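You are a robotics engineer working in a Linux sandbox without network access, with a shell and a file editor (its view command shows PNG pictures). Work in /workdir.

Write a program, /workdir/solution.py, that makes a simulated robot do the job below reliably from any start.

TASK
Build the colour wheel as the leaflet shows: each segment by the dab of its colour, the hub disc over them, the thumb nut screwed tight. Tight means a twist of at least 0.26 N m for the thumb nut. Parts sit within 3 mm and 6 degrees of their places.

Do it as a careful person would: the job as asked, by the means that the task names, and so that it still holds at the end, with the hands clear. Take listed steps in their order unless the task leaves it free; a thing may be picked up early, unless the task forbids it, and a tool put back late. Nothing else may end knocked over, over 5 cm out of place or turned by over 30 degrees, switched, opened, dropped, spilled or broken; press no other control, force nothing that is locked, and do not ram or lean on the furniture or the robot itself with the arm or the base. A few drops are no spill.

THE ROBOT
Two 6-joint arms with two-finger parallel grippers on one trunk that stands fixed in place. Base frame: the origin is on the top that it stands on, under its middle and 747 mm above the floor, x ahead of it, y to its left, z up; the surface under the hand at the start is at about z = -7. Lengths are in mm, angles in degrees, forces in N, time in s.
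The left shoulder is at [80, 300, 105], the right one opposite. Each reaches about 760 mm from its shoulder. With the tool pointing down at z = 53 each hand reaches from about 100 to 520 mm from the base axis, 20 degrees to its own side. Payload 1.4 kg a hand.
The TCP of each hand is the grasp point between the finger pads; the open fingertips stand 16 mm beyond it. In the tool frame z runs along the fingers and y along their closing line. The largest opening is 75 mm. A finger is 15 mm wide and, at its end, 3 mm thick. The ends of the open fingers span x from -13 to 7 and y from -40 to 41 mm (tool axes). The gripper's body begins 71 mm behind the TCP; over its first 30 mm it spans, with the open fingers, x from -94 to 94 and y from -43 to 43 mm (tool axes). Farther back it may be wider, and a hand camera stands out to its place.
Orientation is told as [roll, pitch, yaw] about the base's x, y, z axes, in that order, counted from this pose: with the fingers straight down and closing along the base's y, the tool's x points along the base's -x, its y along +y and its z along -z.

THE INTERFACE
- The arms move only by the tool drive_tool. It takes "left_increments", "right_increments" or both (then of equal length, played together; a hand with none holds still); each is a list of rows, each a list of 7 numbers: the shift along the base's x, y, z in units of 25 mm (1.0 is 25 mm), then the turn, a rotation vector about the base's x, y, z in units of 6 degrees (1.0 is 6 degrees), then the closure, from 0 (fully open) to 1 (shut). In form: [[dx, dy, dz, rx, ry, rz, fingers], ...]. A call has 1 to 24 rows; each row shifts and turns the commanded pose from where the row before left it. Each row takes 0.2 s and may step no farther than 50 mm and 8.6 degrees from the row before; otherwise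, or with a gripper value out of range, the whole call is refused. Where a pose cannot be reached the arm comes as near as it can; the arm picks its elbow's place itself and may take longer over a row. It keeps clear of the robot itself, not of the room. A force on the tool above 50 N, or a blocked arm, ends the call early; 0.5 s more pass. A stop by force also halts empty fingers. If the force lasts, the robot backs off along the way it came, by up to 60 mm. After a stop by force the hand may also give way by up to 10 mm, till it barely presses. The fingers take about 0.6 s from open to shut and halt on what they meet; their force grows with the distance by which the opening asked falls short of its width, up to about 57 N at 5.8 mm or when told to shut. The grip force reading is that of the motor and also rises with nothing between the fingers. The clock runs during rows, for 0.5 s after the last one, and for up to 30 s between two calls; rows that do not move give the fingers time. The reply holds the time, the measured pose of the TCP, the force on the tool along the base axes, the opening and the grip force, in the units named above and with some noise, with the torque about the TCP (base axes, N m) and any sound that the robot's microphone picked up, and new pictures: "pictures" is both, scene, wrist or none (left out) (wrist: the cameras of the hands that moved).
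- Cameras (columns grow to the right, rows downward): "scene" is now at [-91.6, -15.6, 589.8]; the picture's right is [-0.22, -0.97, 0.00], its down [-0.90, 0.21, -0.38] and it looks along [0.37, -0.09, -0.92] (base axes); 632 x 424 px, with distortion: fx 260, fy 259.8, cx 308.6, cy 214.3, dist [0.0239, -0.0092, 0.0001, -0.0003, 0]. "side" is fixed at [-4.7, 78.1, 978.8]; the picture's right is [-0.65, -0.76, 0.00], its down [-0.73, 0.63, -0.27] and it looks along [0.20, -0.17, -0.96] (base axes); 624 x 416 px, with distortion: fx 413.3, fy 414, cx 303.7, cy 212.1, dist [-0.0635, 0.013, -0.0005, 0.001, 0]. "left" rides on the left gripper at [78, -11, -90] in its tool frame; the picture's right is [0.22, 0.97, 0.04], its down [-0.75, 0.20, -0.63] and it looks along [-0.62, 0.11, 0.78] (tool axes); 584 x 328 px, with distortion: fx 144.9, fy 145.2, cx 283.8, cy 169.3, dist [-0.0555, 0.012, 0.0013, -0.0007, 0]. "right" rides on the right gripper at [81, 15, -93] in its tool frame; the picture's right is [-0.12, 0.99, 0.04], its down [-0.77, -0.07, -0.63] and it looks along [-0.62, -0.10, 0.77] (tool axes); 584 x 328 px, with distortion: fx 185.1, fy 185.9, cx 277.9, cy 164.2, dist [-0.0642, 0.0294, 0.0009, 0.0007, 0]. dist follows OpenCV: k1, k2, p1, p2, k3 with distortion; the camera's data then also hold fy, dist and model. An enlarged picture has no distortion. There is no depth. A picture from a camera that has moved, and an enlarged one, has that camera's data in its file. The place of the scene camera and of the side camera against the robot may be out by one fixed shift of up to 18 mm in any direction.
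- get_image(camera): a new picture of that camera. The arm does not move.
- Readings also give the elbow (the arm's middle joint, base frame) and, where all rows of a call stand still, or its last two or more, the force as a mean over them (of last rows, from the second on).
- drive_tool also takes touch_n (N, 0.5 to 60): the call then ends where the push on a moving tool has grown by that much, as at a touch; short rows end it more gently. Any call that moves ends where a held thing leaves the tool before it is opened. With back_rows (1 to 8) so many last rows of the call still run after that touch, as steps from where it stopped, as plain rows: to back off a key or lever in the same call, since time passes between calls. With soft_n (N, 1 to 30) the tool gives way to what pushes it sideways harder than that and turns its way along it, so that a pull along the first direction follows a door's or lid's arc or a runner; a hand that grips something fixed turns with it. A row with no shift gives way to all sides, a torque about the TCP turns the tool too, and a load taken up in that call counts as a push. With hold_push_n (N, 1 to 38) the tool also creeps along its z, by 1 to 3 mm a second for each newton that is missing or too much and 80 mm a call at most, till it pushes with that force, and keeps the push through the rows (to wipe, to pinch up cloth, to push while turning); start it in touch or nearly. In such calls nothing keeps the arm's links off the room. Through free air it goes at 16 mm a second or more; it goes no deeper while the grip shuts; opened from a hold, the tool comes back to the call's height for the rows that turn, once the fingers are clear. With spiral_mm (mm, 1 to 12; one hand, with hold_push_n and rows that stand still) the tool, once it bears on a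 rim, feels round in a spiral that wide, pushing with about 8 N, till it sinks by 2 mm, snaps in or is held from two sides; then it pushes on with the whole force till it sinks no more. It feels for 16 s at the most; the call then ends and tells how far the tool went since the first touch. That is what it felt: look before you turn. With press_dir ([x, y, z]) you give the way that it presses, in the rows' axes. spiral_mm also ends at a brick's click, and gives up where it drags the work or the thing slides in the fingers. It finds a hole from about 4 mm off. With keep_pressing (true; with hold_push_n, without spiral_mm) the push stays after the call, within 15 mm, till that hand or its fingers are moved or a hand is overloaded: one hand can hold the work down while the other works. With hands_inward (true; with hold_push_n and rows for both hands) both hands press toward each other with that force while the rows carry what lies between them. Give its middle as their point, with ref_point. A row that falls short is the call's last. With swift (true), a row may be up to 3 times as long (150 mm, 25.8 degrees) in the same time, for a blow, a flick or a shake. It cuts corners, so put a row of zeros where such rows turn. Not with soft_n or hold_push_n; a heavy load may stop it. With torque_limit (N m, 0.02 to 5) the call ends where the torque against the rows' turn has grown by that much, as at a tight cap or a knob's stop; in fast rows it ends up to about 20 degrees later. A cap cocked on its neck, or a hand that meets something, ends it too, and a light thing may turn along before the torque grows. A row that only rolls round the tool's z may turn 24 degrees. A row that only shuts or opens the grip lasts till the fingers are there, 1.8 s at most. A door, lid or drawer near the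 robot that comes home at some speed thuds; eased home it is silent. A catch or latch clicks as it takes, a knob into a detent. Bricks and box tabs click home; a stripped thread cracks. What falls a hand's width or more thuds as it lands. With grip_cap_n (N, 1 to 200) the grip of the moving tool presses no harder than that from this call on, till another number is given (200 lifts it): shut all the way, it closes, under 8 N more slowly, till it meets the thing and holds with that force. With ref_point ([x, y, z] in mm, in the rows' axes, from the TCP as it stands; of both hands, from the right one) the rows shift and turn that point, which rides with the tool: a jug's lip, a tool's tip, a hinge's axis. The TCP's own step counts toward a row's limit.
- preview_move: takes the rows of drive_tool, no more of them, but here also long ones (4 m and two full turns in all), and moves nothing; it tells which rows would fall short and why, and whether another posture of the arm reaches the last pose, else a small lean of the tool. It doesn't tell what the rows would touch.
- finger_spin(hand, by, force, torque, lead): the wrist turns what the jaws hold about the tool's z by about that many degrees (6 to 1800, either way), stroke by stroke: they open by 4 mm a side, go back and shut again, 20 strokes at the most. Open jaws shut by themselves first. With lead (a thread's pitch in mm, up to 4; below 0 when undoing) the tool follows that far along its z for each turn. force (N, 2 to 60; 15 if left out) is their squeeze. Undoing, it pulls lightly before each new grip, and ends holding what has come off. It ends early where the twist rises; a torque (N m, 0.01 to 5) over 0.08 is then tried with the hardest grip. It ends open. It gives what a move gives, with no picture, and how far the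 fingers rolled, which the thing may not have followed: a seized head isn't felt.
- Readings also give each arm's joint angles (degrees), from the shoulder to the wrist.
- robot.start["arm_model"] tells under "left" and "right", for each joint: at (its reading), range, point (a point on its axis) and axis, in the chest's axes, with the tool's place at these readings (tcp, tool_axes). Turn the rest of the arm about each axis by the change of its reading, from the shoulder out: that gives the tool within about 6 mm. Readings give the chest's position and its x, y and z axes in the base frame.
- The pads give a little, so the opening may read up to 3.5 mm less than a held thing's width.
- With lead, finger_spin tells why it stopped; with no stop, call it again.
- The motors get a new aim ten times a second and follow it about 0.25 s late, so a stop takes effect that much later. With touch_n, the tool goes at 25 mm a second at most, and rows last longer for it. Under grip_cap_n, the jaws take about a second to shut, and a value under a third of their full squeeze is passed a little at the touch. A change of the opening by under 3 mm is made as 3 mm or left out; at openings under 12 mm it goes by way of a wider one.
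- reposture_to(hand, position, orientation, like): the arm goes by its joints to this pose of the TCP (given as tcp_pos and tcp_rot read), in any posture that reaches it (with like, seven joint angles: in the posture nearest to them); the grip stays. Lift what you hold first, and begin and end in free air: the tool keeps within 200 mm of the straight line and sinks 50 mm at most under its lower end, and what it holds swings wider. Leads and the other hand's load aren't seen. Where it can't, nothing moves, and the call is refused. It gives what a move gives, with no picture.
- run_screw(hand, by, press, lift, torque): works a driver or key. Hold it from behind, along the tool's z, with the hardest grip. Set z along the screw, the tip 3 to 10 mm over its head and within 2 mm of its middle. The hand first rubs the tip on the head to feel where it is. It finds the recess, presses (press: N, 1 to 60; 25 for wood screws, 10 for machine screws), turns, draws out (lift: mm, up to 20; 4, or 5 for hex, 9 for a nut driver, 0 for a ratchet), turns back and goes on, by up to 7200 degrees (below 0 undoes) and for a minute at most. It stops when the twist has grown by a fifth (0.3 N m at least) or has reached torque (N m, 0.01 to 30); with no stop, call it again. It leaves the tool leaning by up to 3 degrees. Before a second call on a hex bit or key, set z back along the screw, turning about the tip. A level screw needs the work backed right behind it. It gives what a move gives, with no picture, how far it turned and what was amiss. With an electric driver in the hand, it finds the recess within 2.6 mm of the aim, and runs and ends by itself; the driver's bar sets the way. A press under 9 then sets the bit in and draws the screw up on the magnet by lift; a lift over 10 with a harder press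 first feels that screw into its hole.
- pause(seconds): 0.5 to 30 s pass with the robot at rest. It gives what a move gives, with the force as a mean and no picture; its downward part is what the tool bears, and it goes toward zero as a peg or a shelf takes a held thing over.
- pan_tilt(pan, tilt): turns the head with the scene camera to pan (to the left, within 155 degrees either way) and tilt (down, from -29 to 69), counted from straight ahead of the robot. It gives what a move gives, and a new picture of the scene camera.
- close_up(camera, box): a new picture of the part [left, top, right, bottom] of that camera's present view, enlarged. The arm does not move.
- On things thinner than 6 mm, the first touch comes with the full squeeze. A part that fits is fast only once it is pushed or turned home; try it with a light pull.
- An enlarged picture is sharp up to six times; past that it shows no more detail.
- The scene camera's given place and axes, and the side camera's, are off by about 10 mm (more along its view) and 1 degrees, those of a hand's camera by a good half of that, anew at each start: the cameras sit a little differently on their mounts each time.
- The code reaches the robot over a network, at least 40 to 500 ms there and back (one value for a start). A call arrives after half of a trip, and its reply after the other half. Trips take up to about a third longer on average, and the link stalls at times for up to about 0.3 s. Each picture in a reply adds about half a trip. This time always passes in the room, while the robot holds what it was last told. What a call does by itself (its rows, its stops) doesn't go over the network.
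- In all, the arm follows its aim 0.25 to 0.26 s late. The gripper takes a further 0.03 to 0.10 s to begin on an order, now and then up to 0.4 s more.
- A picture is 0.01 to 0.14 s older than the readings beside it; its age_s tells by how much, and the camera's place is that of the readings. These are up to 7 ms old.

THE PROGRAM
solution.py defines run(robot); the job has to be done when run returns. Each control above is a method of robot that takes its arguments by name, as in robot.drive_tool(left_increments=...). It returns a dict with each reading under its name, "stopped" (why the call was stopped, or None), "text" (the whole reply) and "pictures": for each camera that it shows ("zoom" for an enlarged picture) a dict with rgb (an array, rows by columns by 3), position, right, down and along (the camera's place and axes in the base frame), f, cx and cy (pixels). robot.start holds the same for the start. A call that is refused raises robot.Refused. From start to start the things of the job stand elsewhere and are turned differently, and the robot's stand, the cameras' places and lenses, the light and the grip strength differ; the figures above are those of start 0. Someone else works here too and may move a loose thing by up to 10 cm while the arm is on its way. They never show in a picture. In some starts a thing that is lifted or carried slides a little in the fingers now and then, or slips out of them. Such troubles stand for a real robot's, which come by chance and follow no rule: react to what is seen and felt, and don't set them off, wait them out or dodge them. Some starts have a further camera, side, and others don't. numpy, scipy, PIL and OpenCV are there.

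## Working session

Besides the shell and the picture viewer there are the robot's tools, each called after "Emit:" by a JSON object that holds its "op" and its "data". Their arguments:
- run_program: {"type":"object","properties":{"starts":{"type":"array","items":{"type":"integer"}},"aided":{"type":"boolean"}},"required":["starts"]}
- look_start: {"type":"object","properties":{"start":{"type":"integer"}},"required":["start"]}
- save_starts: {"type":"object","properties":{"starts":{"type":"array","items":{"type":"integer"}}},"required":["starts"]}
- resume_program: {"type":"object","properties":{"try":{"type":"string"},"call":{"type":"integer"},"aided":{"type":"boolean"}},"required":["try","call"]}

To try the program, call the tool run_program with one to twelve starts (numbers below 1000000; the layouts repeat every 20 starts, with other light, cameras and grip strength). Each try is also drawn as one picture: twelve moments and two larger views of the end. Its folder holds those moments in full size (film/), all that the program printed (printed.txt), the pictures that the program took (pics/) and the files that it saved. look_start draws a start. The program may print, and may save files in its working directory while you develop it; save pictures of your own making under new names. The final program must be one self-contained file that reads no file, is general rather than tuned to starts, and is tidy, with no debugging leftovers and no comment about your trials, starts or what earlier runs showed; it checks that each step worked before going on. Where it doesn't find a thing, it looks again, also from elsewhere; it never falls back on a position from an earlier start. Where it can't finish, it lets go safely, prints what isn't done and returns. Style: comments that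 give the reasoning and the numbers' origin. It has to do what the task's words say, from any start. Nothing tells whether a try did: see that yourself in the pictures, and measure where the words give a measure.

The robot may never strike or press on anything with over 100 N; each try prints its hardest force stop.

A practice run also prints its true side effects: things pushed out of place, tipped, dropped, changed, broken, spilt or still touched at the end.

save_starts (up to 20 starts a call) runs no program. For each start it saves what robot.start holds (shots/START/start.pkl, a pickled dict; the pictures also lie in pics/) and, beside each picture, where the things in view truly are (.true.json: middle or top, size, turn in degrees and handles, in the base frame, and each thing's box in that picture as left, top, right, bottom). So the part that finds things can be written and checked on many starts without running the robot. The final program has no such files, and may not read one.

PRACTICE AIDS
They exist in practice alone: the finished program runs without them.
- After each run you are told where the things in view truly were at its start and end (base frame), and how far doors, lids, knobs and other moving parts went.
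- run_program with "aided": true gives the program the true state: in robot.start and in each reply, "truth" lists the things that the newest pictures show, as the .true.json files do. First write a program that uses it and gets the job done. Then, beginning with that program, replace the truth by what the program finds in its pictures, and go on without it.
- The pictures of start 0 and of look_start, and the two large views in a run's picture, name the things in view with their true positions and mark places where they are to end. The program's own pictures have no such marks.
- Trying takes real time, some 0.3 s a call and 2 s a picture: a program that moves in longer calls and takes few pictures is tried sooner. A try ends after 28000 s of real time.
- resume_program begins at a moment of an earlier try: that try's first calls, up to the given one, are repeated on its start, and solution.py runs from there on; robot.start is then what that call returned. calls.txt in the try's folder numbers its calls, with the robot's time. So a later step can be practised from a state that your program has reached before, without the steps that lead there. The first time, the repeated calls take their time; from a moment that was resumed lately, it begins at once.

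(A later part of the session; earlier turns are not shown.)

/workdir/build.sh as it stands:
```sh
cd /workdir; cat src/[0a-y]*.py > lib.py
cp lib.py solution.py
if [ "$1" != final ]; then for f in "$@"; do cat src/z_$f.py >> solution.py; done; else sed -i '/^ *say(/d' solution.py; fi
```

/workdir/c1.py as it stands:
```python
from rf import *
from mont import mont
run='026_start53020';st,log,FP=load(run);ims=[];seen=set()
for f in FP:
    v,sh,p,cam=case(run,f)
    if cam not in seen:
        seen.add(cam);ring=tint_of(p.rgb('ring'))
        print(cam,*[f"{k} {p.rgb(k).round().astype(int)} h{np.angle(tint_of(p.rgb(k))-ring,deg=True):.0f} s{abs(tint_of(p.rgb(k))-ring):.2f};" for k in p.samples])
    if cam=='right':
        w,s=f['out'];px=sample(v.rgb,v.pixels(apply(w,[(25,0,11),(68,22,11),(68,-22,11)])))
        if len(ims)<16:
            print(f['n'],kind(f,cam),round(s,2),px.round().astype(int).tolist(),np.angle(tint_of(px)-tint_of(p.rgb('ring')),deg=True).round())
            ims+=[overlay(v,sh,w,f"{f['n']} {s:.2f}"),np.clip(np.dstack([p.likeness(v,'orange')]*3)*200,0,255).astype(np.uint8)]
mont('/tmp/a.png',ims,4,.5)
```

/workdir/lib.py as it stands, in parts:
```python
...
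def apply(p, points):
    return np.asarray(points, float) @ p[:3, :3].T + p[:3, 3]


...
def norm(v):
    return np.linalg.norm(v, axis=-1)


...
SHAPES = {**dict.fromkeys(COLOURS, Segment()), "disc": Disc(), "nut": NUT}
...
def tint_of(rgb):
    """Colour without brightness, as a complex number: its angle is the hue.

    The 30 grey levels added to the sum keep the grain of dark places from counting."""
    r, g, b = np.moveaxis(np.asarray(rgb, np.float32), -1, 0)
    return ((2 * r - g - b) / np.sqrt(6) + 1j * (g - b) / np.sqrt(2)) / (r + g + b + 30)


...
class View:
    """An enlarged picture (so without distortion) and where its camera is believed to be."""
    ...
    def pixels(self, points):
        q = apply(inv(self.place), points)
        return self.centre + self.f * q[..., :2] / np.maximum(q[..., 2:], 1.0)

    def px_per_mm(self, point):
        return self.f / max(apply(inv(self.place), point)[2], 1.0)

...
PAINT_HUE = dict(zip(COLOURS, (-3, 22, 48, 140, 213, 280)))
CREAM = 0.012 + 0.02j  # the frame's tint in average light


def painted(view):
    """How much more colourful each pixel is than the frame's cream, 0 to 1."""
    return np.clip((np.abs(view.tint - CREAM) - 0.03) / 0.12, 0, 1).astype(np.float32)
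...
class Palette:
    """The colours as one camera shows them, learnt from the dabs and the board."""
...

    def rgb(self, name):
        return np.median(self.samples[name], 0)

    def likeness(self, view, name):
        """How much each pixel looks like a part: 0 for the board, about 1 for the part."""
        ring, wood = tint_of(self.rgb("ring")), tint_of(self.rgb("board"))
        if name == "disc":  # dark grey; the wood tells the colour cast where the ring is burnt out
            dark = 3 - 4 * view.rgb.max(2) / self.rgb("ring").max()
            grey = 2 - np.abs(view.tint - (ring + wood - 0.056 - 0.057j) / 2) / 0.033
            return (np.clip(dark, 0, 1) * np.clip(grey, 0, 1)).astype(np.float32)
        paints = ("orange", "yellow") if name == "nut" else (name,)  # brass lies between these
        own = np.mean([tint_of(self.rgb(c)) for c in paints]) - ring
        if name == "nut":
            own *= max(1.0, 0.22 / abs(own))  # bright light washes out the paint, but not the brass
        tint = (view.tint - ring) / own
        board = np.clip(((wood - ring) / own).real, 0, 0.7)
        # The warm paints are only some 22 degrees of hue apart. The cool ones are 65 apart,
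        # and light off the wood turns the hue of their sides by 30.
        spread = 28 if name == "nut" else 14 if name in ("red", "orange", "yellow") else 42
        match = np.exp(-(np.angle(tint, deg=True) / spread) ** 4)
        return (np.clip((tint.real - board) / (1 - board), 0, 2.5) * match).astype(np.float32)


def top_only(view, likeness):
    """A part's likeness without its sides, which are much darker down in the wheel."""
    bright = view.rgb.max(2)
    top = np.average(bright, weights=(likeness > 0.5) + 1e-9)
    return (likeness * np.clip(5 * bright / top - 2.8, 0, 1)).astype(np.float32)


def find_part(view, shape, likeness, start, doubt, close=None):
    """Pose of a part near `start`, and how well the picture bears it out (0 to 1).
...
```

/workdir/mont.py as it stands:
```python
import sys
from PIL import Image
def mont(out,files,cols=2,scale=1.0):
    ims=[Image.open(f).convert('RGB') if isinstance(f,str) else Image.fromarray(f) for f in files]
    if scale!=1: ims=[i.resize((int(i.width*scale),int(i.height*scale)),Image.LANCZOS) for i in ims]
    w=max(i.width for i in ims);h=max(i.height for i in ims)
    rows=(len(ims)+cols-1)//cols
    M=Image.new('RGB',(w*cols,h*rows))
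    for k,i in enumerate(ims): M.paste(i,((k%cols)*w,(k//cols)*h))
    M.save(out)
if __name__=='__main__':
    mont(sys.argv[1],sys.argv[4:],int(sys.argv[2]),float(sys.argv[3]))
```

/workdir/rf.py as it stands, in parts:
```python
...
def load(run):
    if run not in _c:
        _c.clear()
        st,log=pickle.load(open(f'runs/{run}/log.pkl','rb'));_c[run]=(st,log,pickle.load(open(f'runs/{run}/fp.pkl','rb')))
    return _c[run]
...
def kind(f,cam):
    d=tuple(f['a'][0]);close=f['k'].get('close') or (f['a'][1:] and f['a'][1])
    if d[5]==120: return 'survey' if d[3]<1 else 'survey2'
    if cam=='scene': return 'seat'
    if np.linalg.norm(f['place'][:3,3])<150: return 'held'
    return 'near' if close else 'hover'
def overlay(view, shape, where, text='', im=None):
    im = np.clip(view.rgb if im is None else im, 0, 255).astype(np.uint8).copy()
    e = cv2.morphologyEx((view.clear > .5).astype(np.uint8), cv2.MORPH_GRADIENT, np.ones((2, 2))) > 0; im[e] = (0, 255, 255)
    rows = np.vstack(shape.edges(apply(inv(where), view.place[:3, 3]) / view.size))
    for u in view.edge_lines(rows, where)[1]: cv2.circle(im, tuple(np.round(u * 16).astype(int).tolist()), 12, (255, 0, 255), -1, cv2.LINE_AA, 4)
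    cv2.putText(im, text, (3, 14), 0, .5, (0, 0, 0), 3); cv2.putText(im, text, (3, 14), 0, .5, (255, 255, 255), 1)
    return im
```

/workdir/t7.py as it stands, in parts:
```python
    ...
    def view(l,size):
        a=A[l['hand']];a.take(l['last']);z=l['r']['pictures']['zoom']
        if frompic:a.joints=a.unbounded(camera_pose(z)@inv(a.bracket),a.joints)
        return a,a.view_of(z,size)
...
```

```bash
cd /workdir && cat src/e_job.py
```

```text
# ---------------------------------------------------------------- the job

CARRY_Z = STUD_Z + 15  # a part's underside travels this high: over the stud and the knobs
PAD = np.array([-1.0, 0, 8])  # the middle of the pads' last 16 mm, in tool axes
GRIP = 40  # N: firm, for wood and plastic; only the brass nut gets the full squeeze
PITCH = 1.25  # the stud is an M8
# The task asks for 0.26 N m. The reading scatters by 0.04 and holds some friction, so the
# first aim is well above that. Each time the pads slip short of one, the next one counts.
TWIST_AIMS = (0.43, 0.37, 0.32, 0.29)
# Views of the frame for calibration: turn of the wrist, shift toward the camera and
# sideways, height, and lean both ways. They spread over the postures that the job needs.
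CALIBRATION_VIEWS = ((0, 35, 0, 130, 0, -12), (50, 30, -20, 100, -10, -5),
                     (100, 30, 25, 120, 0, 8), (-45, 50, 20, 125, 10, -5),
                     (-100, 20, 20, 90, 5, 0), (0, 65, 0, 85, 0, 0))
# Turns from upright at which a fallen nut is looked for, about 30 degrees apart.
NUT_LIES = np.vstack([tilt * arc(1, 0, count)[:, :3] for tilt, count in
                      zip(range(0, 181, 30), (1, 6, 10, 12, 10, 6, 1))])


def lifted(p, dz):
    return pose(dz * UP) @ p


def strain(arm, tools):
    """A cost for each tool pose: high out of reach, rising near the wrist's stops, and high
    where the gripper's body (94 mm to either side, 85 behind) comes near the arm's own foot.

    All costs are weighed in one unit: 1 is as bad as one degree of lean of the hand."""
    tools = np.asarray(tools)
    joints, miss = arm.solve(tools)
    room = np.minimum(joints - arm.low, arm.high - joints)
    cramped = np.maximum(0, [0, 0, 4, 4, 0, 12] - room) @ [0, 0, 1, 3, 0, 1]
    gap = np.min([norm(tools[:, :2] @ [x, 0, -85, 1] - arm.foot[:2]) for x in (-94, 94)], 0)
    return 30 * miss + cramped + np.maximum(0, 95 - gap)


class Job:
    def __init__(self, robot):
        self.robot = robot
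        self.arms = [Arm(robot, side) for side in ("left", "right")]
        self.palette = Palette()  # the scene camera's
        self.size, self.frame = USUAL_SIZE, None
        self.head_sight = None  # the frame's pose in the scene camera's axes, for a size of 1
        self.placed = []
        self.twist = None  # N m: what the nut has borne, once it is tight
        self.taken_at = None  # the tool's pose when it took the part that it carries
        self.tried = []  # the tool's poses at the tries that didn't get the present part home
        self.vain_looks = []  # the spots where a hand didn't find it

    # ---- places

    def at(self, points):
        """Points of the frame's model, in the base frame."""
        return apply(self.frame, np.asarray(points) * self.size)

    def board_half(self, arm, margin):
        """Corners of the board on an arm's side, with the frame. The margin widens it,
        but not toward the leaflet, which stands behind it and shows the parts too."""
        return self.at([(x, np.sign(arm.foot[1]) * y, 10) for y in (-65, BOARD_Y + margin)
                        for x in (BOARD_X[0] - margin, BOARD_X[1] + 10)])

    def around(self, name, where, margin):
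        """A part's outline at the height of its middle, widened by a margin."""
        shape = SHAPES[name]
        outline = (shape.foot[:, :3] + margin * shape.foot[:, 6:]) * [1, 1, 0] + shape.middle[2] * UP
        return apply(where, outline * self.size)

    def solids(self, name, where):
        return [apply(where, solid * self.size) for solid in SHAPES[name].solids]

    def seat(self, name, frame=None):
        """Pose of a part in the finished wheel."""
        frame = self.frame if frame is None else frame
        if name in COLOURS:
            return frame @ yawed(DAB_ANGLE[name]) @ pose((SEG_SEAT, 0, FLOOR_Z * self.size))
        return frame @ pose((BOSS_Z + (name == "nut") * DISC_THICK) * self.size * UP)

    def in_wheel(self, name, where):
        return norm(apply(inv(self.frame) @ where, SHAPES[name].middle)[:2]) < RING_IN

    def over_stud(self, frame, dz, yaw=0, aside=(0, 0)):
        """Pose of a part whose underside is dz above the stud's tip."""
        return frame @ pose((*aside, STUD_Z * self.size + dz), yaw * UP)

    def carried(self, where):
        """A part's pose, levelled and at carrying height."""
        z = max(self.at(CARRY_Z * UP)[2], where[2, 3] + 15)
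        return pose((*where[:2, 3], z), yaw_of(where) * UP)

    def park(self, arm):
        """High up by its own shoulder, a hand hides nothing and is in nobody's way."""
        spot = pose((240, 1.15 * arm.foot[1], 230), (0, -20, 0)) @ DOWN
        if norm(arm.tool[:3, 3] - spot[:3, 3]) > 50:
            arm.move(lifted(arm.tool, max(0, 150 - arm.tool[2, 3])), spot, pace=40, rest=0)

    # ---- looking
    # A right fit in clear view has a support of 0.8 to 1, and a wrong one mostly under 0.45.
    # The limits below lie between these, lower where more of the thing may be hidden.

    def head_view(self, points):
        """A view of the points by the scene camera, which is placed by its sight of the frame."""
        seen = self.head_sight.copy()
        seen[:3, 3] *= self.size
        place = self.frame @ inv(seen)
        return View(zoom(self.robot, "scene", place, points), place, self.size)

    def find_frame(self):
        """Look for the frame on the table before the robot, then to either side.

        The frame lies level, which corrects the tilt that is given for the scene camera."""
        def look(radius):
            points = apply(guess, arc(radius, 0, 12)[:, :3])
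            return View(zoom(self.robot, "scene", place, points), place, self.size)

        for pan in (0, 20, -20, 45, -45):
            place = camera_pose(self.robot.pan_tilt(pan=pan, tilt=60)["pictures"]["scene"])
            guess = yawed(pan) @ pose((290, 0, 15))  # amid both arms' reach, on a board
            guess = search_frame(look(220), guess, (60, 90, 6, 0.5, 0.5, 60), 30000)
            view = look(165)
            guess = search_frame(view, guess, (5, 5, 10, 1, 1, 3))
            seen, support = fit_pose(view, FRAME, guess, painted(view), 5, (30, 30, 30, 5, 5, 10))
            if support > 0.7 and dabs_in_order(view, seen):
                self.frame = pose(seen[:3, 3], yaw_of(seen) * UP)
                self.head_sight = inv(place) @ seen
                self.head_sight[:3, 3] /= self.size
                self.palette.learn(view, seen)
                return
        raise Trouble("the frame of the colour wheel is not in sight")

    def frame_in(self, view, name, where):
        """The frame as a view shows it round the parts: it has 1 mm of play on the board."""
        parts = [self.solids(other, self.seat(other)) for other in self.placed]
        view = view.without(sum(parts, self.solids(name, where)))
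        frame, support = fit_pose(view, FRAME, self.frame, painted(view), 3, (1.5, 1.5, 1.5, 0.4, 0.4, 0.7))
        return frame if support > 0.5 else self.frame

    def part_in(self, view, palette, name, where, doubt, close=None):
        """find_part for a part that lies about or in the wheel."""
        shape, likeness = SHAPES[name], palette.likeness(view, name)
        if name in COLOURS and self.in_wheel(name, where):
            shape, likeness = SUNK, top_only(view, likeness)
        return find_part(view, shape, likeness, where, doubt, close)

    def lies_at(self, name, spot):
        """The heights at which a part may rest at a spot, each with how far it may be tilted."""
        x, y, _ = apply(inv(self.frame), spot) / self.size
        if np.hypot(x, y) < RING_OUT:
            return [(RING_Z + 3, 10), (BOSS_Z + DISC_THICK, 10), (FLOOR_Z, 3)]
        if max(abs(x), abs(y)) < FRAME_HALF:
            return [(BASE_Z + 3, 12)]
        on_board = BOARD_X[0] < x < BOARD_X[1] and abs(y) < BOARD_Y
        flat, propped = (SHAPES[name].rest_z, 10) if on_board else (TABLE_Z, TABLE_Z / 2)
        return [(flat, 0.3)] if name == "nut" else [(flat, 0.3), (propped, 12)]

    def finds_in(self, view, palette, name, area):
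        """Poses at which a view may show a loose part within the area, each with its support.

        A spot where a hand has looked in vain counts for less."""
        shape = SHAPES[name]
        for pixel in spot_part(view, shape, palette.likeness(view, name), area):
            level = self.at(shape.middle)[2]
            for height, tilt in self.lies_at(name, view.on_level(pixel, level)):
                start = pose(view.on_level(pixel, level + height) - shape.middle * self.size)
                doubt = (8, 8, 1 if name == "nut" else 3 + tilt / 3, tilt, tilt, 120)
                where, support = self.part_in(view, palette, name, start, doubt)
                middle = apply(where, shape.middle)
                yield where, support - sum(0.2 for spot in self.vain_looks if norm(spot - middle) < 15)

    def survey(self, name):
        """Where a loose part is. The scene camera looks on the board, then on the table
        round it too; last, each hand looks at its half from above."""
        finds, brassy = [], []
        if name == "nut":  # the dabs and the knobs, and at first the warm segments too
            brassy = [self.at(dab[:, :3]) for dab in FRAME.dabs]
            brassy += [self.solids(c, self.seat(c))[1] for c in COLOURS]
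            brassy += [self.solids(c, self.seat(c))[0] for c in ("orange", "yellow")]
        for stage in ("board", "table", "hands"):
            for arm in self.arms:
                area, palette = self.board_half(arm, 90 if stage == "table" else 10), self.palette
                if stage == "hands":
                    arm.move(pose(area.mean(0) + [-30, 0, 170], (0, -25, 0)) @ DOWN, opening=WIDEST)
                    view, palette = arm.look(area, self.size), arm.palette
                    self.park(arm)
                else:
                    view = self.head_view(area + 0.1 * (area - area.mean(0)))
                view = view.without(brassy if stage == "board" else brassy[:-2])
                for where, support in self.finds_in(view, palette, name, area):
                    # A nut on its side fits poorly, but off the wheel nothing else looks like it.
                    if support > (0.55 if name == "nut" and not self.in_wheel(name, where) else 0.8):
                        return where
                    finds.append((where, support))
        where, support = best_of(finds)
        if support < 0.45:
            raise Trouble(f"the {LABELS[name]} is not in sight")
        return where

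    def is_seated(self, name):
        """Whether the scene camera shows the part's edges where they are in its place."""
        view = self.head_view(self.at(arc(RING_OUT + 6, RING_Z, 12)[:, :3]))
        seat = self.seat(name, self.frame_in(view, name, self.seat(name)))
        where, support = self.part_in(view, self.palette, name, seat, (3, 3, 3, 5, 5, 4),
                                      close=(0.5, 0.5, 0.3, 0.5, 0.5, 0.7))
        seen, meant = (view.pixels(self.around(name, p, 0)) for p in (where, seat))
        off = norm(seen - meant).max() / view.px_per_mm(seat[:3, 3])
        say('SEAT', name, round(off, 2), round(support, 2))
        # Its play lets a seated part show 1.4 mm off. On the 8 mm high rim it shows 4 mm off.
        return support > 0.6 and off < 2.1

    def calibrate_arm(self, arm):
        """Look at the frame from all round, which shows where camera and fingers truly are."""
        out = self.frame[:2, 3] - arm.foot[:2]
        bearing = np.degrees(np.arctan2(out[1], out[0]))
        for _ in range(2):
            for twist, back, aside, height, *lean in CALIBRATION_VIEWS:
                over = pose(self.frame[:3, 3], (bearing + twist) * UP)
                arm.move(over @ pose((-back, aside, height), (*lean, 0)) @ DOWN, opening=WIDEST)
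                view = arm.look(self.at(arc(120, RING_Z, 12)[:, :3]), self.size)
                doubt = (8, 8, 5, 2, 2, 2) if arm.frame_sights else (32, 32, 12, 4, 4, 4)
                guess = search_frame(view, self.frame, doubt, 30000)
                seen, support = fit_pose(view, FRAME, guess, painted(view), 5, (30, 30, 30, 10, 10, 10))
                if support > 0.7:
                    arm.note_frame(view, seen)
                    arm.note_fingertips(view)
                    arm.palette.learn(view, seen)
                    self.size = calibrate(self.arms, self.frame, self.size)
            if len(arm.frame_sights) >= 5 and len(arm.tip_sights) >= 4:
                return
        raise Trouble(f"the {arm.side} hand's camera doesn't make out the frame")

    # ---- taking a part

    def crowding(self, tools, opening):
        """For each tool pose, how far the open hand runs into the board or what stands on it.

        Beyond the board there may be things (pots at its ends, the leaning leaflet behind it),
        so reaching out there counts too, at a tenth."""
        hand = np.vstack([fingers(opening)[:, :2].reshape(-1, 3), BODY])
        tools = inv(self.frame) @ tools / self.size
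        x, y, z = np.moveaxis(tools[:, :3, :3] @ hand.T + tools[:, :3, 3:], 1, 0)
        depths = [-z, np.minimum(FRAME_HALF + 20 - np.maximum(abs(x), abs(y)), RING_Z - z),
                  np.maximum(abs(y) - BOARD_Y - 45, x - BOARD_X[1] - 30 - 0.4 * z) / 10]
        posts = [(apply(yawed(DAB_ANGLE[c]), (KNOB_X, 0, 0)), KNOB_R + 8, STUD_Z)
                 for c in COLOURS if c in self.placed]
        hub_z = BOSS_Z + ("disc" in self.placed) * DISC_THICK
        posts += [((0, 0), KNOB_R + 8, STUD_Z), ((0, 0), DISC_R + 3, hub_z)]
        depths += [np.minimum(radius - np.hypot(x - at[0], y - at[1]), top - z) for at, radius, top in posts]
        return np.clip(depths, 0, None).sum(0).max(1)

    def effort(self, arm, name, tools):
        """A cost for each tool pose at a loose part. It makes another try come from another side."""
        cost = strain(arm, tools) + 8 * self.crowding(tools, SHAPES[name].opening)
        for old in self.tried:
            same_way = tools[:, :3, 0] @ old[:3, 0] > np.cos(np.radians(25))
            cost += 8 * (same_way & (norm(tools[:, :2, 3] - old[:2, 3]) < 30))
        return cost

    def plan_grip(self, arm, name, where):
        """The tool's pose on the part that suits both taking and placing it, and its cost.

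        The hand may lean about its closing line only, so that the pads stay flat on the part."""
        shape, plans = SHAPES[name], []
        seat = self.seat(name) if name in COLOURS else self.over_stud(self.frame, 0)
        for lean in (0, -6, 6, -12, 12, -18, -24):
            clear = PAD[2] + 7 * abs(np.sin(np.radians(lean)))  # a leaning fingertip's corner dips
            grips = np.array([pose(shape.handle * self.size + clear * UP, yaw * UP)
                              for yaw in range(0, 360, 6)]) @ pose(turn=(0, lean, 0)) @ DOWN @ pose(-PAD)
            tools = where @ grips
            take = self.effort(arm, name, tools) + 0.3 * strain(arm, self.carried(where) @ grips)
< truncated lines 269-287 >
...e moved it meanwhile."""
        middle = apply(where, SHAPES[name].middle * self.size)
        level = pose(middle, yaw_of(where) * UP) @ pose(-SHAPES[name].middle * self.size)
        view = arm.look(self.around(name, level, margin), self.size)
        found, support = self.part_in(view, arm.palette, name, where, doubt, close)
        if name == "nut":
            starts = [where] if close else [about(middle, turn) @ level for turn in NUT_LIES]
            found, support = find_nut(view, starts, doubt, (found, support))
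        if support < 0.55:
            self.vain_looks.append(middle)
            self.tried.append(arm.tool)
            raise Trouble(f"the {LABELS[name]} is not where it seemed to be")
        return found

    def inspect(self, arm, name, where, grip):
        """A first look at the part from above, with the hand turned ready to take it."""
        tool = where @ grip
        arm.move(lifted(tool, 120), lifted(tool, 60), opening=SHAPES[name].opening)
        tilt = 0.5 if tilt_of(where) < 2 else 8
        return self.sight_loose(arm, name, where, 35, (7, 7, 5 + tilt, tilt, tilt, 8))

    def grasp(self, arm, name, where, grip):
        """Come down on the part, look again, and grip it. Returns its pose in the tool's axes."""
        arm.move(*[lifted(where @ grip, dz) for dz in (45, 26, 8)], pace=12)
        where = self.sight_loose(arm, name, where, 12, (2.5, 2.5, 1.5, 0.5, 0.5, 2), (1, 1, 0.2, 0.1, 0.1, 1))
        self.tried.append(arm.tool)
        if arm.settle(where @ grip, 0.9, 4) > 5:
            raise Trouble(f"the fingers don't get to the {LABELS[name]}")
        held = inv(arm.tool) @ where
        held[1, 3] -= apply(held, SHAPES[name].handle * self.size)[1]  # the jaws will centre it
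        arm.move(opening=0, rest=2, grip_cap_n=GRIP)
        self.check_hold(arm, name)
        return held

    def lift(self, arm, name, held):
        """Straight up first, then level at carrying height."""
        self.taken_at = arm.tool
        arm.move(lifted(arm.tool, 15), self.carried(arm.tool @ held) @ inv(held), pace=12)
        self.check_hold(arm, name)

    def stand_up(self, arm, where):
        """Take a fallen nut to a clear spot of the board, and turn it upright on the way.

        The hand leans one way to take it and the other way to set it down. Its body
        allows 40 degrees each way, so a nut that is upside down needs two goes."""
        def effort(tools):
            return self.effort(arm, "nut", tools) + tilt_of(tools @ DOWN) / 20

        def lowest(nut):
            return self.solids("nut", nut)[0][:, 2].min()

        leans = range(-40, 41, 10)
        leaning = np.array([yawed(yaw) @ pose(turn=(0, lean, 0)) @ DOWN @ pose(-PAD)
                            for yaw in range(0, 360, 6) for lean in leans])
        tools = pose((*apply(where, NUT.middle * self.size)[:2], lowest(where) + NUT_R)) @ leaning
        askew = np.degrees(np.abs(tools[:, :3, 1] @ where[:3, 2]))  # the pads against the head's flats
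        left_to_turn = np.maximum(tilt_of(DOWN @ inv(tools) @ where), 30)
        take = tools[np.argmin(effort(tools) + 2 * askew + left_to_turn)]
        held = self.grasp(arm, "nut", where, inv(where) @ take)
        self.taken_at = arm.tool
        # All other parts are in the wheel by now, so the board beside the frame is clear.
        tools = np.vstack([pose(self.at((20, y * np.sign(arm.foot[1]), 0))) @ leaning for y in (180, 230)])
        tools[:, 2, 3] += [self.frame[2, 3] - lowest(tool @ held) for tool in tools]
        cost = effort(tools).reshape(-1, len(leans))
        cost += np.minimum(cost[:, ::-1], 8)  # a second go will lean the other way
        self.carry_to(arm, tools[np.argmin(cost.ravel() + tilt_of(tools @ held))])
        self.check_hold(arm, "nut")
        self.taken_at = None

    def carry_to(self, arm, tool):
        """Up, across above everything on the board, and gently down."""
        height = self.at(CARRY_Z * UP)[2] + 35
        arm.move(*[lifted(p, max(0, height - p[2, 3])) for p in (arm.tool, tool)], lifted(tool, 12), pace=15)
        arm.move(tool, pace=3)

    def let_go(self, arm, name):
        """Set a part that is still being carried back where it was, open, and clear away."""
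        if self.taken_at is not None and self.holds(arm, name):
            with contextlib.suppress(Trouble):
                self.carry_to(arm, self.taken_at)
        self.taken_at = None
        arm.move(opening=max(SHAPES[name].opening - 6, arm.reading("opening")), rest=2)
        arm.move(arm.tool @ pose(-20 * UP), lifted(arm.tool @ pose(-20 * UP), 25), pace=12, rest=0)
        self.park(arm)

    # ---- placing a part

    def sight_held(self, arm, name, held):
        """One picture gives both the part's pose in the hand and the frame's from here."""
        self.check_hold(arm, name)
        view = arm.look(apply(arm.tool, arc(85, 45, 12)[:, :3]), self.size, between=name == "nut")
        likeness = arm.palette.likeness(view, name)
        # Between flat pads a part can slide and turn, but not shift across them or tip against them.
        held, support = find_part(view.in_axes_of(arm.tool), SHAPES[name], likeness, held,
                                  (4, 1, 4, 0.3, 5, 8), close=(0.5, 0.2, 0.5, 0.05, 0.7, 0.7))
        if support < 0.5:
            raise Trouble(f"the {LABELS[name]} is not to be made out in the hand")
        return held, self.frame_in(view, name, arm.tool @ held)

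    def place_segment(self, arm, name, held):
        """Dip the narrow end between the ribs, slide it in till they hold it, and lay it down.

        The pocket leaves 0.6 mm of play, less than the arm can aim; 6 mm out it leaves 3.6.
        Dipped by 9 degrees with its tip on the floor, the wide end clears the ring by 2 mm."""
        def tool(out, up, dip=9, aside=0):
            return seat @ pose((out, aside, up)) @ about((SEG_TIP[0], 0, 0), (0, -dip, 0)) @ inv(held)

        def is_down():
            say('DOWN', apply(inv(seat) @ arm.tool @ held, (SEG_R, 0, 0))[2].round(1), p6(inv(seat) @ arm.tool @ held))
            ends = apply(inv(seat) @ arm.tool @ held, [(SEG_TIP[0], 0, 0), (SEG_R, 0, 0)])
            return ends[:, 2].max() < RING_Z - FLOOR_Z - 3  # the height reads true to 3 mm

        seat = self.seat(name)
        self.lift(arm, name, held)
        for _ in range(3):
            arm.move(self.carried(seat @ pose((6, 0, 0))) @ inv(held), pace=22)
            held, frame = self.sight_held(arm, name, held)
            seat = self.seat(name, frame)
            if arm.solve([tool(0, 0, dip=0)])[1][0] > 1.5:
                raise Trouble(f"the {LABELS[name]} has turned too far in the fingers")
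            arm.move(tool(6, 17), pace=10)
            held, frame = self.sight_held(arm, name, held)
            seat = self.seat(name, frame)
            arm.settle(tool(6, 12), 1.0, 3)
            arm.move(tool(6, 1.5), pace=2, rest=0)
            # The arm is soft, under 1 N a mm, so aiming beyond the seat is a light push.
            arm.move(tool(-6, -1), tool(-6, -3, dip=0), pace=2)
            for push in (9, 12):
                if not is_down():  # caught on a rim: wiggle it in with a firmer push
                    wiggle = [tool(-push, -1, aside=aside) for aside in (5, -5, 0)]
                    arm.move(*wiggle, tool(-push, -6, dip=-1), pace=2, onward=True)
            arm.move(tool(-1, -5, dip=-1), pace=2, onward=True)
            if is_down():
                self.taken_at = None
                return
        raise Trouble(f"the {LABELS[name]} doesn't go into its pocket")

    def plan_stroke(self, arm, held):
        """The longest clockwise turn that the arm can make over the stud: first yaw, and length."""
        yaws = np.arange(0, 360, 6)
        joints, miss = arm.solve([self.over_stud(self.frame, 2, yaw) @ inv(held) for yaw in yaws])
        best, stretch = [yaws[miss.argmin()]], []
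        for i in np.roll(np.arange(len(yaws)), -np.argmax(miss + np.abs(joints[:, 5]))):
            easy = miss[i] < 0.3 and abs(joints[i, 5]) < arm.high[5] - 8
            stretch = stretch + [yaws[i]] if easy else []
            best = max(best, stretch, key=len)
        return best[-1], 6 * (len(best) - 1)

    def onto_stud(self, arm, name, held, yaw):
        """Carry the disc or the nut over the stud and lower its hole onto that."""
        def tool(dz, aside=(0, 0)):
            return self.over_stud(frame, dz, yaw, aside) @ inv(held)

        def is_on():  # even the nut sinks by over 3 mm before its thread takes
            say('DOWN', (inv(self.over_stud(frame, 0)) @ arm.tool @ held)[2, 3].round(1))
            return (inv(self.over_stud(frame, 0)) @ arm.tool @ held)[2, 3] < -1.8

        frame = self.frame
        self.lift(arm, name, held)
        for _ in range(4):
            for dz, pace in ((15, 22), (6, 6)):
                arm.move(tool(dz), pace=pace)
                held, frame = self.sight_held(arm, name, held)
            if arm.solve([tool(0)])[1][0] > 3:
                raise Trouble(f"the {LABELS[name]} has turned too far in the fingers")
            arm.settle(tool(2.5), 0.6, 6)
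            arm.move(tool(-9), pace=1.5)
            if not is_on():  # on the tip: rub round in a spiral, so that it drops on
                spots = arc(1, 0, 27, span=(0, 1080))[:, :2] * np.linspace(2, 6.5, 27)[:, None]
                arm.move(*[tool(-6, spot) for spot in spots], tool(-9), pace=2.5, onward=True)
            if is_on():
                self.taken_at = None
                return held, frame
        raise Trouble(f"the {LABELS[name]} doesn't go onto the stud")

    def place_disc(self, arm, name, held):
        first, length = self.plan_stroke(arm, held)
        yaw = first - length / 2
        held, frame = self.onto_stud(arm, name, held, yaw)
        arm.move(lifted(self.seat(name, frame), 1.5) @ yawed(yaw) @ inv(held), pace=2, onward=True)

    def screw_nut(self, arm, name, held):
        """Run the nut down in strokes about the stud's true axis, then tighten it by the torque.

        The tool's own z, about which finger_spin turns, is some degrees off that axis."""
        def sweep(begin, end, push=1.5):
            angles = np.linspace(begin, end, int(abs(end - begin) / 7.8) + 2)[1:]
            return [self.over_stud(frame, level - push - PITCH * a / 360, first - a) @ inv(held)
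                    for a in angles]

        def angle_reached():
            return wrap(first - length / 2 - yaw_of(inv(frame) @ arm.true_pose(arm.aim) @ held)) + length / 2

        if norm((inv(self.over_stud(self.frame, -8)) @ arm.tool @ held)[:3, 3]) < 7:
            held, frame = self.sight_held(arm, name, held)  # it is on the stud already: don't pull
        else:
            held, frame = self.onto_stud(arm, name, held, self.plan_stroke(arm, held)[0])
        first, length = self.plan_stroke(arm, held)
        level = (inv(self.over_stud(frame, 0)) @ arm.tool @ held)[2, 3]
        home = (inv(self.over_stud(frame, 0)) @ self.seat(name, frame))[2, 3]
        arm.move(*sweep(angle_reached(), 0), onward=True, grip_cap_n=200)
        idle, turned, aims = [], 0, list(TWIST_AIMS)
        while aims and turned < 11 * 360:  # the thread has six turns
            # A quick stroke ends short of tight. One that runs free shows the wrist's friction.
            if arm.move(*sweep(0, length), onward=True, torque_limit=0.22):
                idle.append(arm.reading("wrist_torque")[2])
            angle, twists = angle_reached(), [0]
            # The twist rises by 0.1 N m a step. The head has twelve flats, so pads that
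            # slip have done their best after some 45 degrees.
            while angle < length - 4 and len(twists) < 14:
                arm.move(*sweep(angle, angle + 3.5), onward=True, rest=2)
                angle += 3.5
                twists.append(arm.reading("wrist_torque")[2] - max(0.03, np.median(idle or [0])))
                say('TWIST', round(turned + angle), np.round(twists[-1], 2))
                if np.mean(twists[-2:]) > aims[0]:
                    self.twist = np.mean(twists[-2:])
                    return
            if len(twists) == 14 and max(twists) > 0.2:
                aims.pop(0)
            self.check_hold(arm, name)
            turned += max(angle, 60)
            level = max(level - PITCH * angle / 360, home + 1)
            arm.move(opening=SHAPES[name].opening - 6, onward=True)
            arm.move(*sweep(angle, 0, push=0), onward=True, rest=0)
            arm.settle(*sweep(0, 0, push=0), 1.5, 2)
            arm.move(opening=0)
        raise Trouble("the nut turns but doesn't come tight")

    # ---- the whole

    def attempt(self, arm, name, planned):
        """One go at a part that the survey has found: place it, or stand it up if it has fallen."""
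        grip = self.plan_grip(arm, name, planned)[0]
        where = self.inspect(arm, name, planned, grip)
        if name == "nut" and tilt_of(where) > 30:
            self.stand_up(arm, where)
            return
        if norm(turn_of(where @ inv(planned))) > 4:
            grip = self.plan_grip(arm, name, where)[0]
        place = {"disc": self.place_disc, "nut": self.screw_nut}.get(name, self.place_segment)
        place(arm, name, self.grasp(arm, name, where, grip))

    def fit_part(self, name):
        """Fetch and place a part till the scene camera shows it in its place."""
        self.placed = [other for other in self.placed if other != name]
        self.tried, self.vain_looks, attempts = [], [], 0
        while (name == "nut" and self.twist is None) or not self.is_seated(name):
            attempts += 1
            if attempts > 10:
                raise Trouble(f"the {LABELS[name]} doesn't come to sit in its place")
            where = self.survey(name)
            arm = min(self.arms, key=lambda a: self.plan_grip(a, name, where)[1])
            try:
                self.attempt(arm, name, where)
            except Trouble as trouble:
                print(f"Looking again: {trouble}.")
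            self.let_go(arm, name)
        self.placed.append(name)

    def build(self):
        for arm in self.arms:
            self.park(arm)
        self.find_frame()
        for arm in self.arms:
            self.calibrate_arm(arm)
            self.park(arm)
        # The segments are gone over twice: once the disc is on, none can be put right.
        for name in (*COLOURS, *COLOURS, "disc", "nut"):
            self.fit_part(name)


def run(robot):
    job = Job(robot)
    try:
        job.build()
        print(f"The wheel is built, with a twist of {job.twist:.2f} N m on the thumb nut.")
    except (Trouble, robot.Refused) as trouble:
        missing = [label for name, label in LABELS.items() if name not in job.placed]
        print(f"Stopped: {trouble}. Not done: {', '.join(missing)}.")
        for arm in job.arms:
            with contextlib.suppress(Trouble):
                job.park(arm)
```

```bash
cd /workdir && cat src/0_head.py src/z_dev.py; python c1.py
```

```text
"""Build the colour wheel: each segment by its dab, the hub disc over them, the thumb nut tight.

The parts have under 1 mm of play, while the arms' readings are off by millimetres and degrees.
So everything is measured against the wheel's frame, by fitting known shapes to the pictures:

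1. The scene camera finds the frame, and learns the six colours from its dabs.
2. Each hand looks at the frame from several postures. That calibrates its joints, its camera
   and its fingertips.
3. Each part is found by the scene camera, looked at twice by the hand's camera, gripped,
   measured in the hand together with the frame, and guided home by the ribs or the stud.
4. The scene camera checks each part in its place. One that was moved, dropped or badly seated
   is looked for afresh and taken again. The wrist's torque tells when the nut is tight.
"""


# ======== development only ========
import pickle, traceback, os
np.set_printoptions(precision=1, suppress=True, linewidth=220)
_run = run
LOG, N, JOB = [], [0], [None]
OUT = open('trace.txt', 'w')
def say(*a): print(f'[{N[0]}]', *a, file=OUT, flush=True)
def p6(p): return f'{p[:3,3]}{turn_of(p)}'
class Spy:
    def __init__(s, r): s._r = r; s.start = r.start; s.Refused = r.Refused
    def __getattr__(s, k):
        def f(**kw):
            r = getattr(s._r, k)(**kw); N[0] += 1; LOG.append((k, kw, r))
            odd = [l for l in r['text'].split('\n') if not l.startswith(('left_', 'right_', 'clock', 'chest', 'head', 'left joints allow', 'right joints allow'))]
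            if k not in ('close_up',) and odd: say('NOTE', k, odd)
            return r
        return f
def _overlay(view, shape, where, text):
    im = np.clip(view.rgb, 0, 255).astype(np.uint8).copy()
    e = cv2.morphologyEx((view.clear > .5).astype(np.uint8), cv2.MORPH_GRADIENT, np.ones((2, 2))) > 0; im[e] = (0, 255, 255)
    rows = np.vstack(shape.edges(apply(inv(where), view.place[:3, 3]) / view.size))
    for u in view.edge_lines(rows, where)[1]: cv2.circle(im, tuple(np.round(u * 16).astype(int).tolist()), 12, (255, 0, 255), -1, cv2.LINE_AA, 4)
    cv2.putText(im, text, (3, 14), 0, .5, (0, 0, 0), 3); cv2.putText(im, text, (3, 14), 0, .5, (255, 255, 255), 1)
    OV.append((N[0], text, cv2.imencode('.jpg', im[..., ::-1], [1, 92])[1]))
OV, FP, LK = [], [], [0, 0]
_lk = Palette.likeness
def likeness(p, view, name):
    LK[:] = name, {k: [p.rgb(k)] for k in p.samples}; return _lk(p, view, name)
Palette.likeness = likeness
_fp, _fit = find_part, fit_pose
def rel(w): return p6(inv(JOB[0].frame) @ w) if JOB[0] and JOB[0].frame is not None else p6(w)
def find_part(view, shape, likeness, start, *a, **k):
    w, s = _fp(view, shape, likeness, start, *a, **k)
    FP.append(dict(n=N[0], place=view.place, size=view.size, clear=np.packbits(view.clear > 0), name=LK[0], pal=LK[1], sunk=getattr(shape, 'sunk', 0), start=start, a=a, k=k, out=(w, s)))
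    ref = np.linalg.norm(view.place[:3, 3]) < 150
    say('  part', type(shape).__name__, f'{s:.2f}', f'held {apply(w, shape.handle * view.size)}' if ref else rel(w), 'from start', apply(w, shape.middle) - apply(start, shape.middle), turn_of(w @ inv(start)))
    _overlay(view, shape, w, f'{N[0]} {type(shape).__name__} {s:.2f}'); return w, s
def fit_pose(view, shape, *a, **k):
    w, s = _fit(view, shape, *a, **k)
    if shape is FRAME: say('  frame', f'{s:.2f}', rel(w)); _overlay(view, shape, w, f'{N[0]} Frame {s:.2f}')
    return w, s
_move = Arm.move
def move(a, *g, **k):
    r = _move(a, *g, **k)
    e = (a.tool[:3, 3] - g[-1][:3, 3], turn_of(a.tool @ inv(g[-1]))) if g else ()
    say('   move', a.side[0], len(g), *e, 'F', a.reading('force'), 'T', (a.reading('wrist_torque') * 100).round().astype(int), 'op', a.reading('opening'), a.reading('grip_force'), 'q46', a.joints[[3, 5]].round(), r or '')
    return r
Arm.move = move
def _trace(name):
    f = getattr(Job, name)
    def g(s, *a, **k):
        JOB[0] = s; say(name, *[x for x in a if isinstance(x, str)], *[x.side for x in a if isinstance(x, Arm)])
        try: r = f(s, *a, **k)
        except Trouble as e: say('TROUBLE in', name, e); raise
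        if isinstance(r, (float, bool, np.floating, np.bool_)): say(name, '->', r)
        return r
    setattr(Job, name, g)
for _n in dir(Job):
    if not _n.startswith('_') and _n not in 'solids part_in lies_at finds_in at seat carried head_view placed_parts board_half crowding holds sight_loose around check_hold plan_grip search_view settle sight_held build over_stud plan_stroke frame_in carry_to effort in_wheel'.split(): _trace(_n)
def run(robot):
    try: _run(Spy(robot))
    except Exception: traceback.print_exc(file=OUT); print(traceback.format_exc()[-400:])
    OUT.flush()
    pickle.dump((robot.start, LOG), open('log.pkl', 'wb')); pickle.dump(OV, open('ov.pkl', 'wb')); pickle.dump(FP, open('fp.pkl', 'wb'))
scene red [197  71  62] h-4 s0.28; orange [231 146  64] h22 s0.22; yellow [231 226  81] h55 s0.17; green [ 89 169  85] h130 s0.16; blue [ 75 125 161] h-146 s0.19; purple [128  89 129] h-76 s0.12; ring [229 236 197] h0 s0.00; board [189 170 103] h38 s0.09;
left red [214  77  70] h-7 s0.27; orange [254 154  72] h19 s0.21; yellow [234 202  56] h47 s0.21; green [ 76 143  75] h136 s0.15; blue [ 63 105 145] h-142 s0.21; purple [129  88 133] h-81 s0.13; ring [241 245 199] h0 s0.00; board [208 183 118] h32 s0.08;
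right red [254 111 106] h2 s0.24; orange [255 222 117] h47 s0.16; yellow [254 254  87] h60 s0.22; green [ 82 156  82] h120 s0.17; blue [ 81 136 192] h-150 s0.18; purple [174 123 187] h-71 s0.09; ring [255 255 254] h0 s0.00; board [254 252 173] h59 s0.09;
61 hover 0.3 [[255, 144, 65], [254, 168, 72], [255, 194, 93]] [25. 32. 38.]
69 hover 0.85 [[254, 218, 111], [255, 154, 71], [255, 186, 84]] [46. 27. 37.]
71 near 0.0 [[64, 55, 37], [179, 112, 63], [249, 134, 57]] [40. 25. 23.]
79 hover 0.91 [[253, 241, 134], [254, 162, 76], [255, 175, 76]] [55. 29. 33.]
81 near 0.68 [[255, 171, 77], [209, 111, 50], [254, 156, 68]] [32. 22. 28.]
89 held 0.0 [[217, 119, 53], [74, 68, 57], [253, 170, 75]] [24. 40. 32.]
99 hover 0.97 [[255, 218, 105], [254, 162, 75], [254, 189, 85]] [46. 29. 38.]
101 near 0.0 [[234, 123, 51], [255, 147, 71], [255, 154, 67]] [23. 24. 28.]
```

View /tmp/a.png

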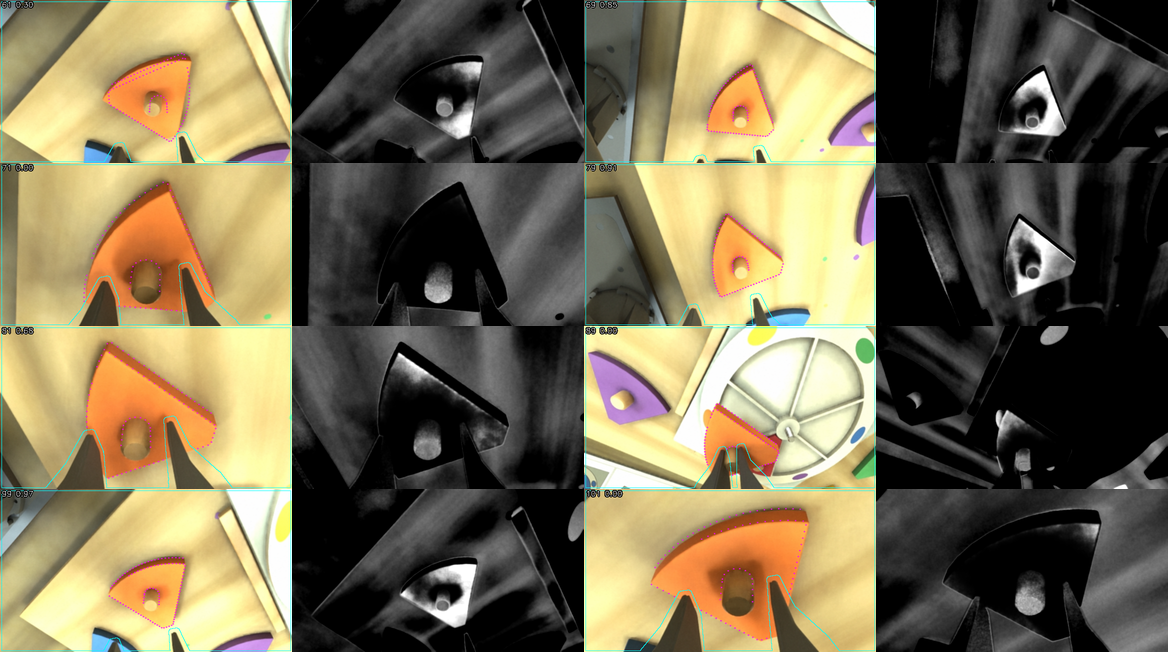

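```bash
cd /workdir && nproc && cp lib.py lib_old.py && python - <<'E'
import re
s=open('src/c_vision.py').read()
s=s.replace('''CREAM = 0.012 + 0.02j  # the frame's tint in average light
''','''CREAM = 0.012 + 0.02j  # the frame's tint in average light
BURNT = 248  # from this grey level on, a channel may be cut off
# The red of warm things burns out first. In average light it is so many times their green.
RED_TO_GREEN = {"red": 2.9, "orange": 1.8, "yellow": 1.2, "board": 1.2}
''')
s=s.replace('''    def rgb(self, name):
        return np.median(self.samples[name], 0)
''','''    def rgb(self, name):
        """A learnt colour, with its red made up from its green where it is burnt out."""
        r, g, b = np.median(self.samples[name], 0)
        return np.array([max(r, g * RED_TO_GREEN.get(name, 0)) if r > BURNT else r, g, b])
''')
s=s.replace('''        spread = 28 if name == "nut" else 14 if name in ("red", "orange", "yellow") else 42
        match = np.exp(-(np.angle(tint, deg=True) / spread) ** 4)
''','''        spread = 28 if name == "nut" else 14 if name in RED_TO_GREEN else 42
        off_hue = np.angle(tint, deg=True)
        if name in RED_TO_GREEN:  # where its red burns out, the paint shows yellower than it is
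            glaring = (tint_of(np.minimum(1.2 * self.rgb(name), 255)) - ring) / own
            off_hue -= (view.rgb[..., 0] > BURNT) * np.clip(off_hue, 0, abs(np.angle(glaring, deg=True)))
        match = np.exp(-(off_hue / spread) ** 4)
''')
open('src/c_vision.py','w').write(s)
s=open('src/z_dev.py').read()
s=s.replace("{k: [p.rgb(k)] for k in p.samples}","{k: [np.median(p.samples[k], 0)] for k in p.samples}")
open('src/z_dev.py','w').write(s)
E
sh build.sh dev
cat > c3.py <<'E'
# re-fit logged cases at a simulated exposure, old against new
import os;os.environ['OMP_NUM_THREADS']=os.environ['OPENBLAS_NUM_THREADS']='1'
import sys,collections,multiprocessing as mp
from rf import *
import lib_old as O
cv2.setNumThreads(0)
def make(M,run,f,level):
    st,log,_=load(run)
    n=max(i for i in range(f['n']) if log[i][0]=='close_up');pic=dict(log[n][2]['pictures']['zoom']);cam=log[n][1]['camera']
    now=np.mean([f['pal'][c] for c in('green','blue','purple')]);g=level/now if level else 1
    if level>110 and g<1: g=1
    pic['rgb']=np.clip(np.asarray(pic['rgb'],np.float32)*g,0,254.5)
    v=M.View(pic,f['place'],f['size']);v.clear=np.unpackbits(f['clear'])[:v.clear.size].reshape(v.clear.shape).astype(np.float32)
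    p=M.Palette();p.samples={k:[np.minimum(np.array(x[0])*g,254.5)] for k,x in f['pal'].items()}
    sh=M.SUNK if f['sunk'] else M.SHAPES[f['name']];lk=p.likeness(v,f['name'])
    if f['sunk']: lk=M.top_only(v,lk)
    return v,sh,p,lk,cam
def job(a):
    run,levels,names,mods=a;out=[]
    st,log,FP=load(run)
    for i,f in enumerate(FP):
        if f['name'] not in names or f['out'][1]<.7: continue
        for level in levels:
            for m in mods:
                M={'old':O,'new':L}[m]
                v,sh,p,lk,cam=make(M,run,f,level)
                w,s=M.find_part(v,sh,lk,f['start'],*f['a'],**f['k']);w0,s0=f['out']
                pts=np.array([sh.middle]) if f['name'] in('nut','disc') else sh.foot[:,:3]
                d=norm(v.pixels(apply(w,pts))-v.pixels(apply(w0,pts))).max()/v.px_per_mm(w0[:3,3])
                out.append((run,i,f['name'],kind(f,cam),level,m,s0,s,d))
    return out
if __name__=='__main__':
    runs=[d[5:] for g in sys.argv[1].split(',') for d in sorted(glob.glob(f'runs/{g}*')) if os.path.exists(d+'/fp.pkl')]
    levels=[int(x) for x in sys.argv[2].split(',')];names=sys.argv[3].split(',');mods=sys.argv[4].split(',')
    with mp.Pool() as P: R=sum(P.map(job,[(r,levels,names,mods) for r in runs],1),[])
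    pickle.dump(R,open('/tmp/c3.pkl','wb'))
    for name in names:
        for level in levels:
            for m in mods:
                rs=[r for r in R if r[2]==name and r[4]==level and r[5]==m]
                bad=collections.Counter(r[3] for r in rs if r[7]<.6 or r[8]>1.5)
                print(name,level,m,len(rs),'sup %.2f'%np.mean([r[7] for r in rs]),'d90 %.2f'%np.percentile([r[8] for r in rs],90),dict(bad))
E
time python c3.py 023 0,135,155 red,orange,yellow,disc,nut old,new
```

```text
2
red 0 old 86 sup 0.98 d90 0.01 {}
red 0 new 86 sup 0.98 d90 0.01 {}
red 135 old 86 sup 0.98 d90 0.22 {'held': 1}
red 135 new 86 sup 0.98 d90 0.12 {}
red 155 old 86 sup 0.98 d90 0.33 {}
red 155 new 86 sup 0.98 d90 0.31 {}
orange 0 old 84 sup 0.99 d90 0.02 {}
orange 0 new 84 sup 0.99 d90 0.02 {}
orange 135 old 84 sup 0.91 d90 0.35 {'hover': 2, 'near': 1, 'held': 2}
orange 135 new 84 sup 0.99 d90 0.28 {}
orange 155 old 84 sup 0.80 d90 0.60 {'near': 7, 'hover': 3, 'held': 4}
orange 155 new 84 sup 0.96 d90 0.54 {}
yellow 0 old 85 sup 0.98 d90 0.02 {}
yellow 0 new 85 sup 0.98 d90 0.02 {'survey': 1}
yellow 135 old 85 sup 0.96 d90 0.33 {'near': 1, 'held': 1}
yellow 135 new 85 sup 0.98 d90 0.18 {}
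yellow 155 old 85 sup 0.98 d90 0.48 {}
yellow 155 new 85 sup 0.97 d90 0.41 {'survey': 2, 'seat': 2}
disc 0 old 78 sup 0.96 d90 0.00 {}
disc 0 new 78 sup 0.96 d90 0.00 {}
disc 135 old 78 sup 0.97 d90 0.02 {}
disc 135 new 78 sup 0.98 d90 0.02 {}
disc 155 old 78 sup 0.95 d90 0.04 {}
disc 155 new 78 sup 0.97 d90 0.03 {}
nut 0 old 72 sup 0.95 d90 0.01 {}
nut 0 new 72 sup 0.95 d90 0.01 {}
nut 135 old 72 sup 0.94 d90 0.04 {}
nut 135 new 72 sup 0.96 d90 0.03 {}
nut 155 old 72 sup 0.92 d90 0.03 {}
nut 155 new 72 sup 0.96 d90 0.03 {}
real	1m55.781s
user	3m45.042s
sys	0m2.100s
```

```bash
cd /workdir && cat > c4.py <<'E'
from c3 import *
from mont import mont
R=pickle.load(open('/tmp/c3.pkl','rb'));ims=[]
for r in R:
    if r[5]=='new' and (r[7]<.6 or r[8]>1.5) and len(ims)<18:
        run,i=r[:2];f=load(run)[2][i]
        v,sh,p,lk,cam=make(L,run,f,r[4]);w,s=find_part(v,sh,lk,f['start'],*f['a'],**f['k'])
        print(*r[:5],np.round(r[6:],2),p.samples[r[2]][0].round() if r[2] in p.samples else '',p.samples['board'][0].round(),p.samples['ring'][0].round())
        g=lambda l:np.clip(np.dstack([l]*3)*200,0,255).astype(np.uint8)
        ims+=[overlay(v,sh,w,f"{f['n']} {s:.2f}"),g(lk),g(make(O,run,f,r[4])[3])]
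mont('/tmp/a.png',ims,3,.5)
E
rm -f /tmp/a.png; python c4.py
```

```text
023_start86 21 yellow survey 155 [ 0.92  0.77 75.64] [254. 254. 108.] [248. 204. 135.] [254. 254. 254.]
023_start88 20 yellow seat 155 [0.88 0.88 2.11] [254. 254.  94.] [246. 191. 129.] [254. 254. 254.]
023_start88 51 yellow seat 155 [0.87 0.9  2.07] [254. 254.  94.] [246. 191. 129.] [254. 254. 254.]
023_start90 18 yellow survey 0 [0.9  0.81 1.67] [251. 240.  93.] [206. 183. 114.] [254. 254. 225.]
023_start90 18 yellow survey 155 [0.9  0.79 1.69] [254. 254. 110.] [244. 216. 135.] [254. 254. 254.]
```

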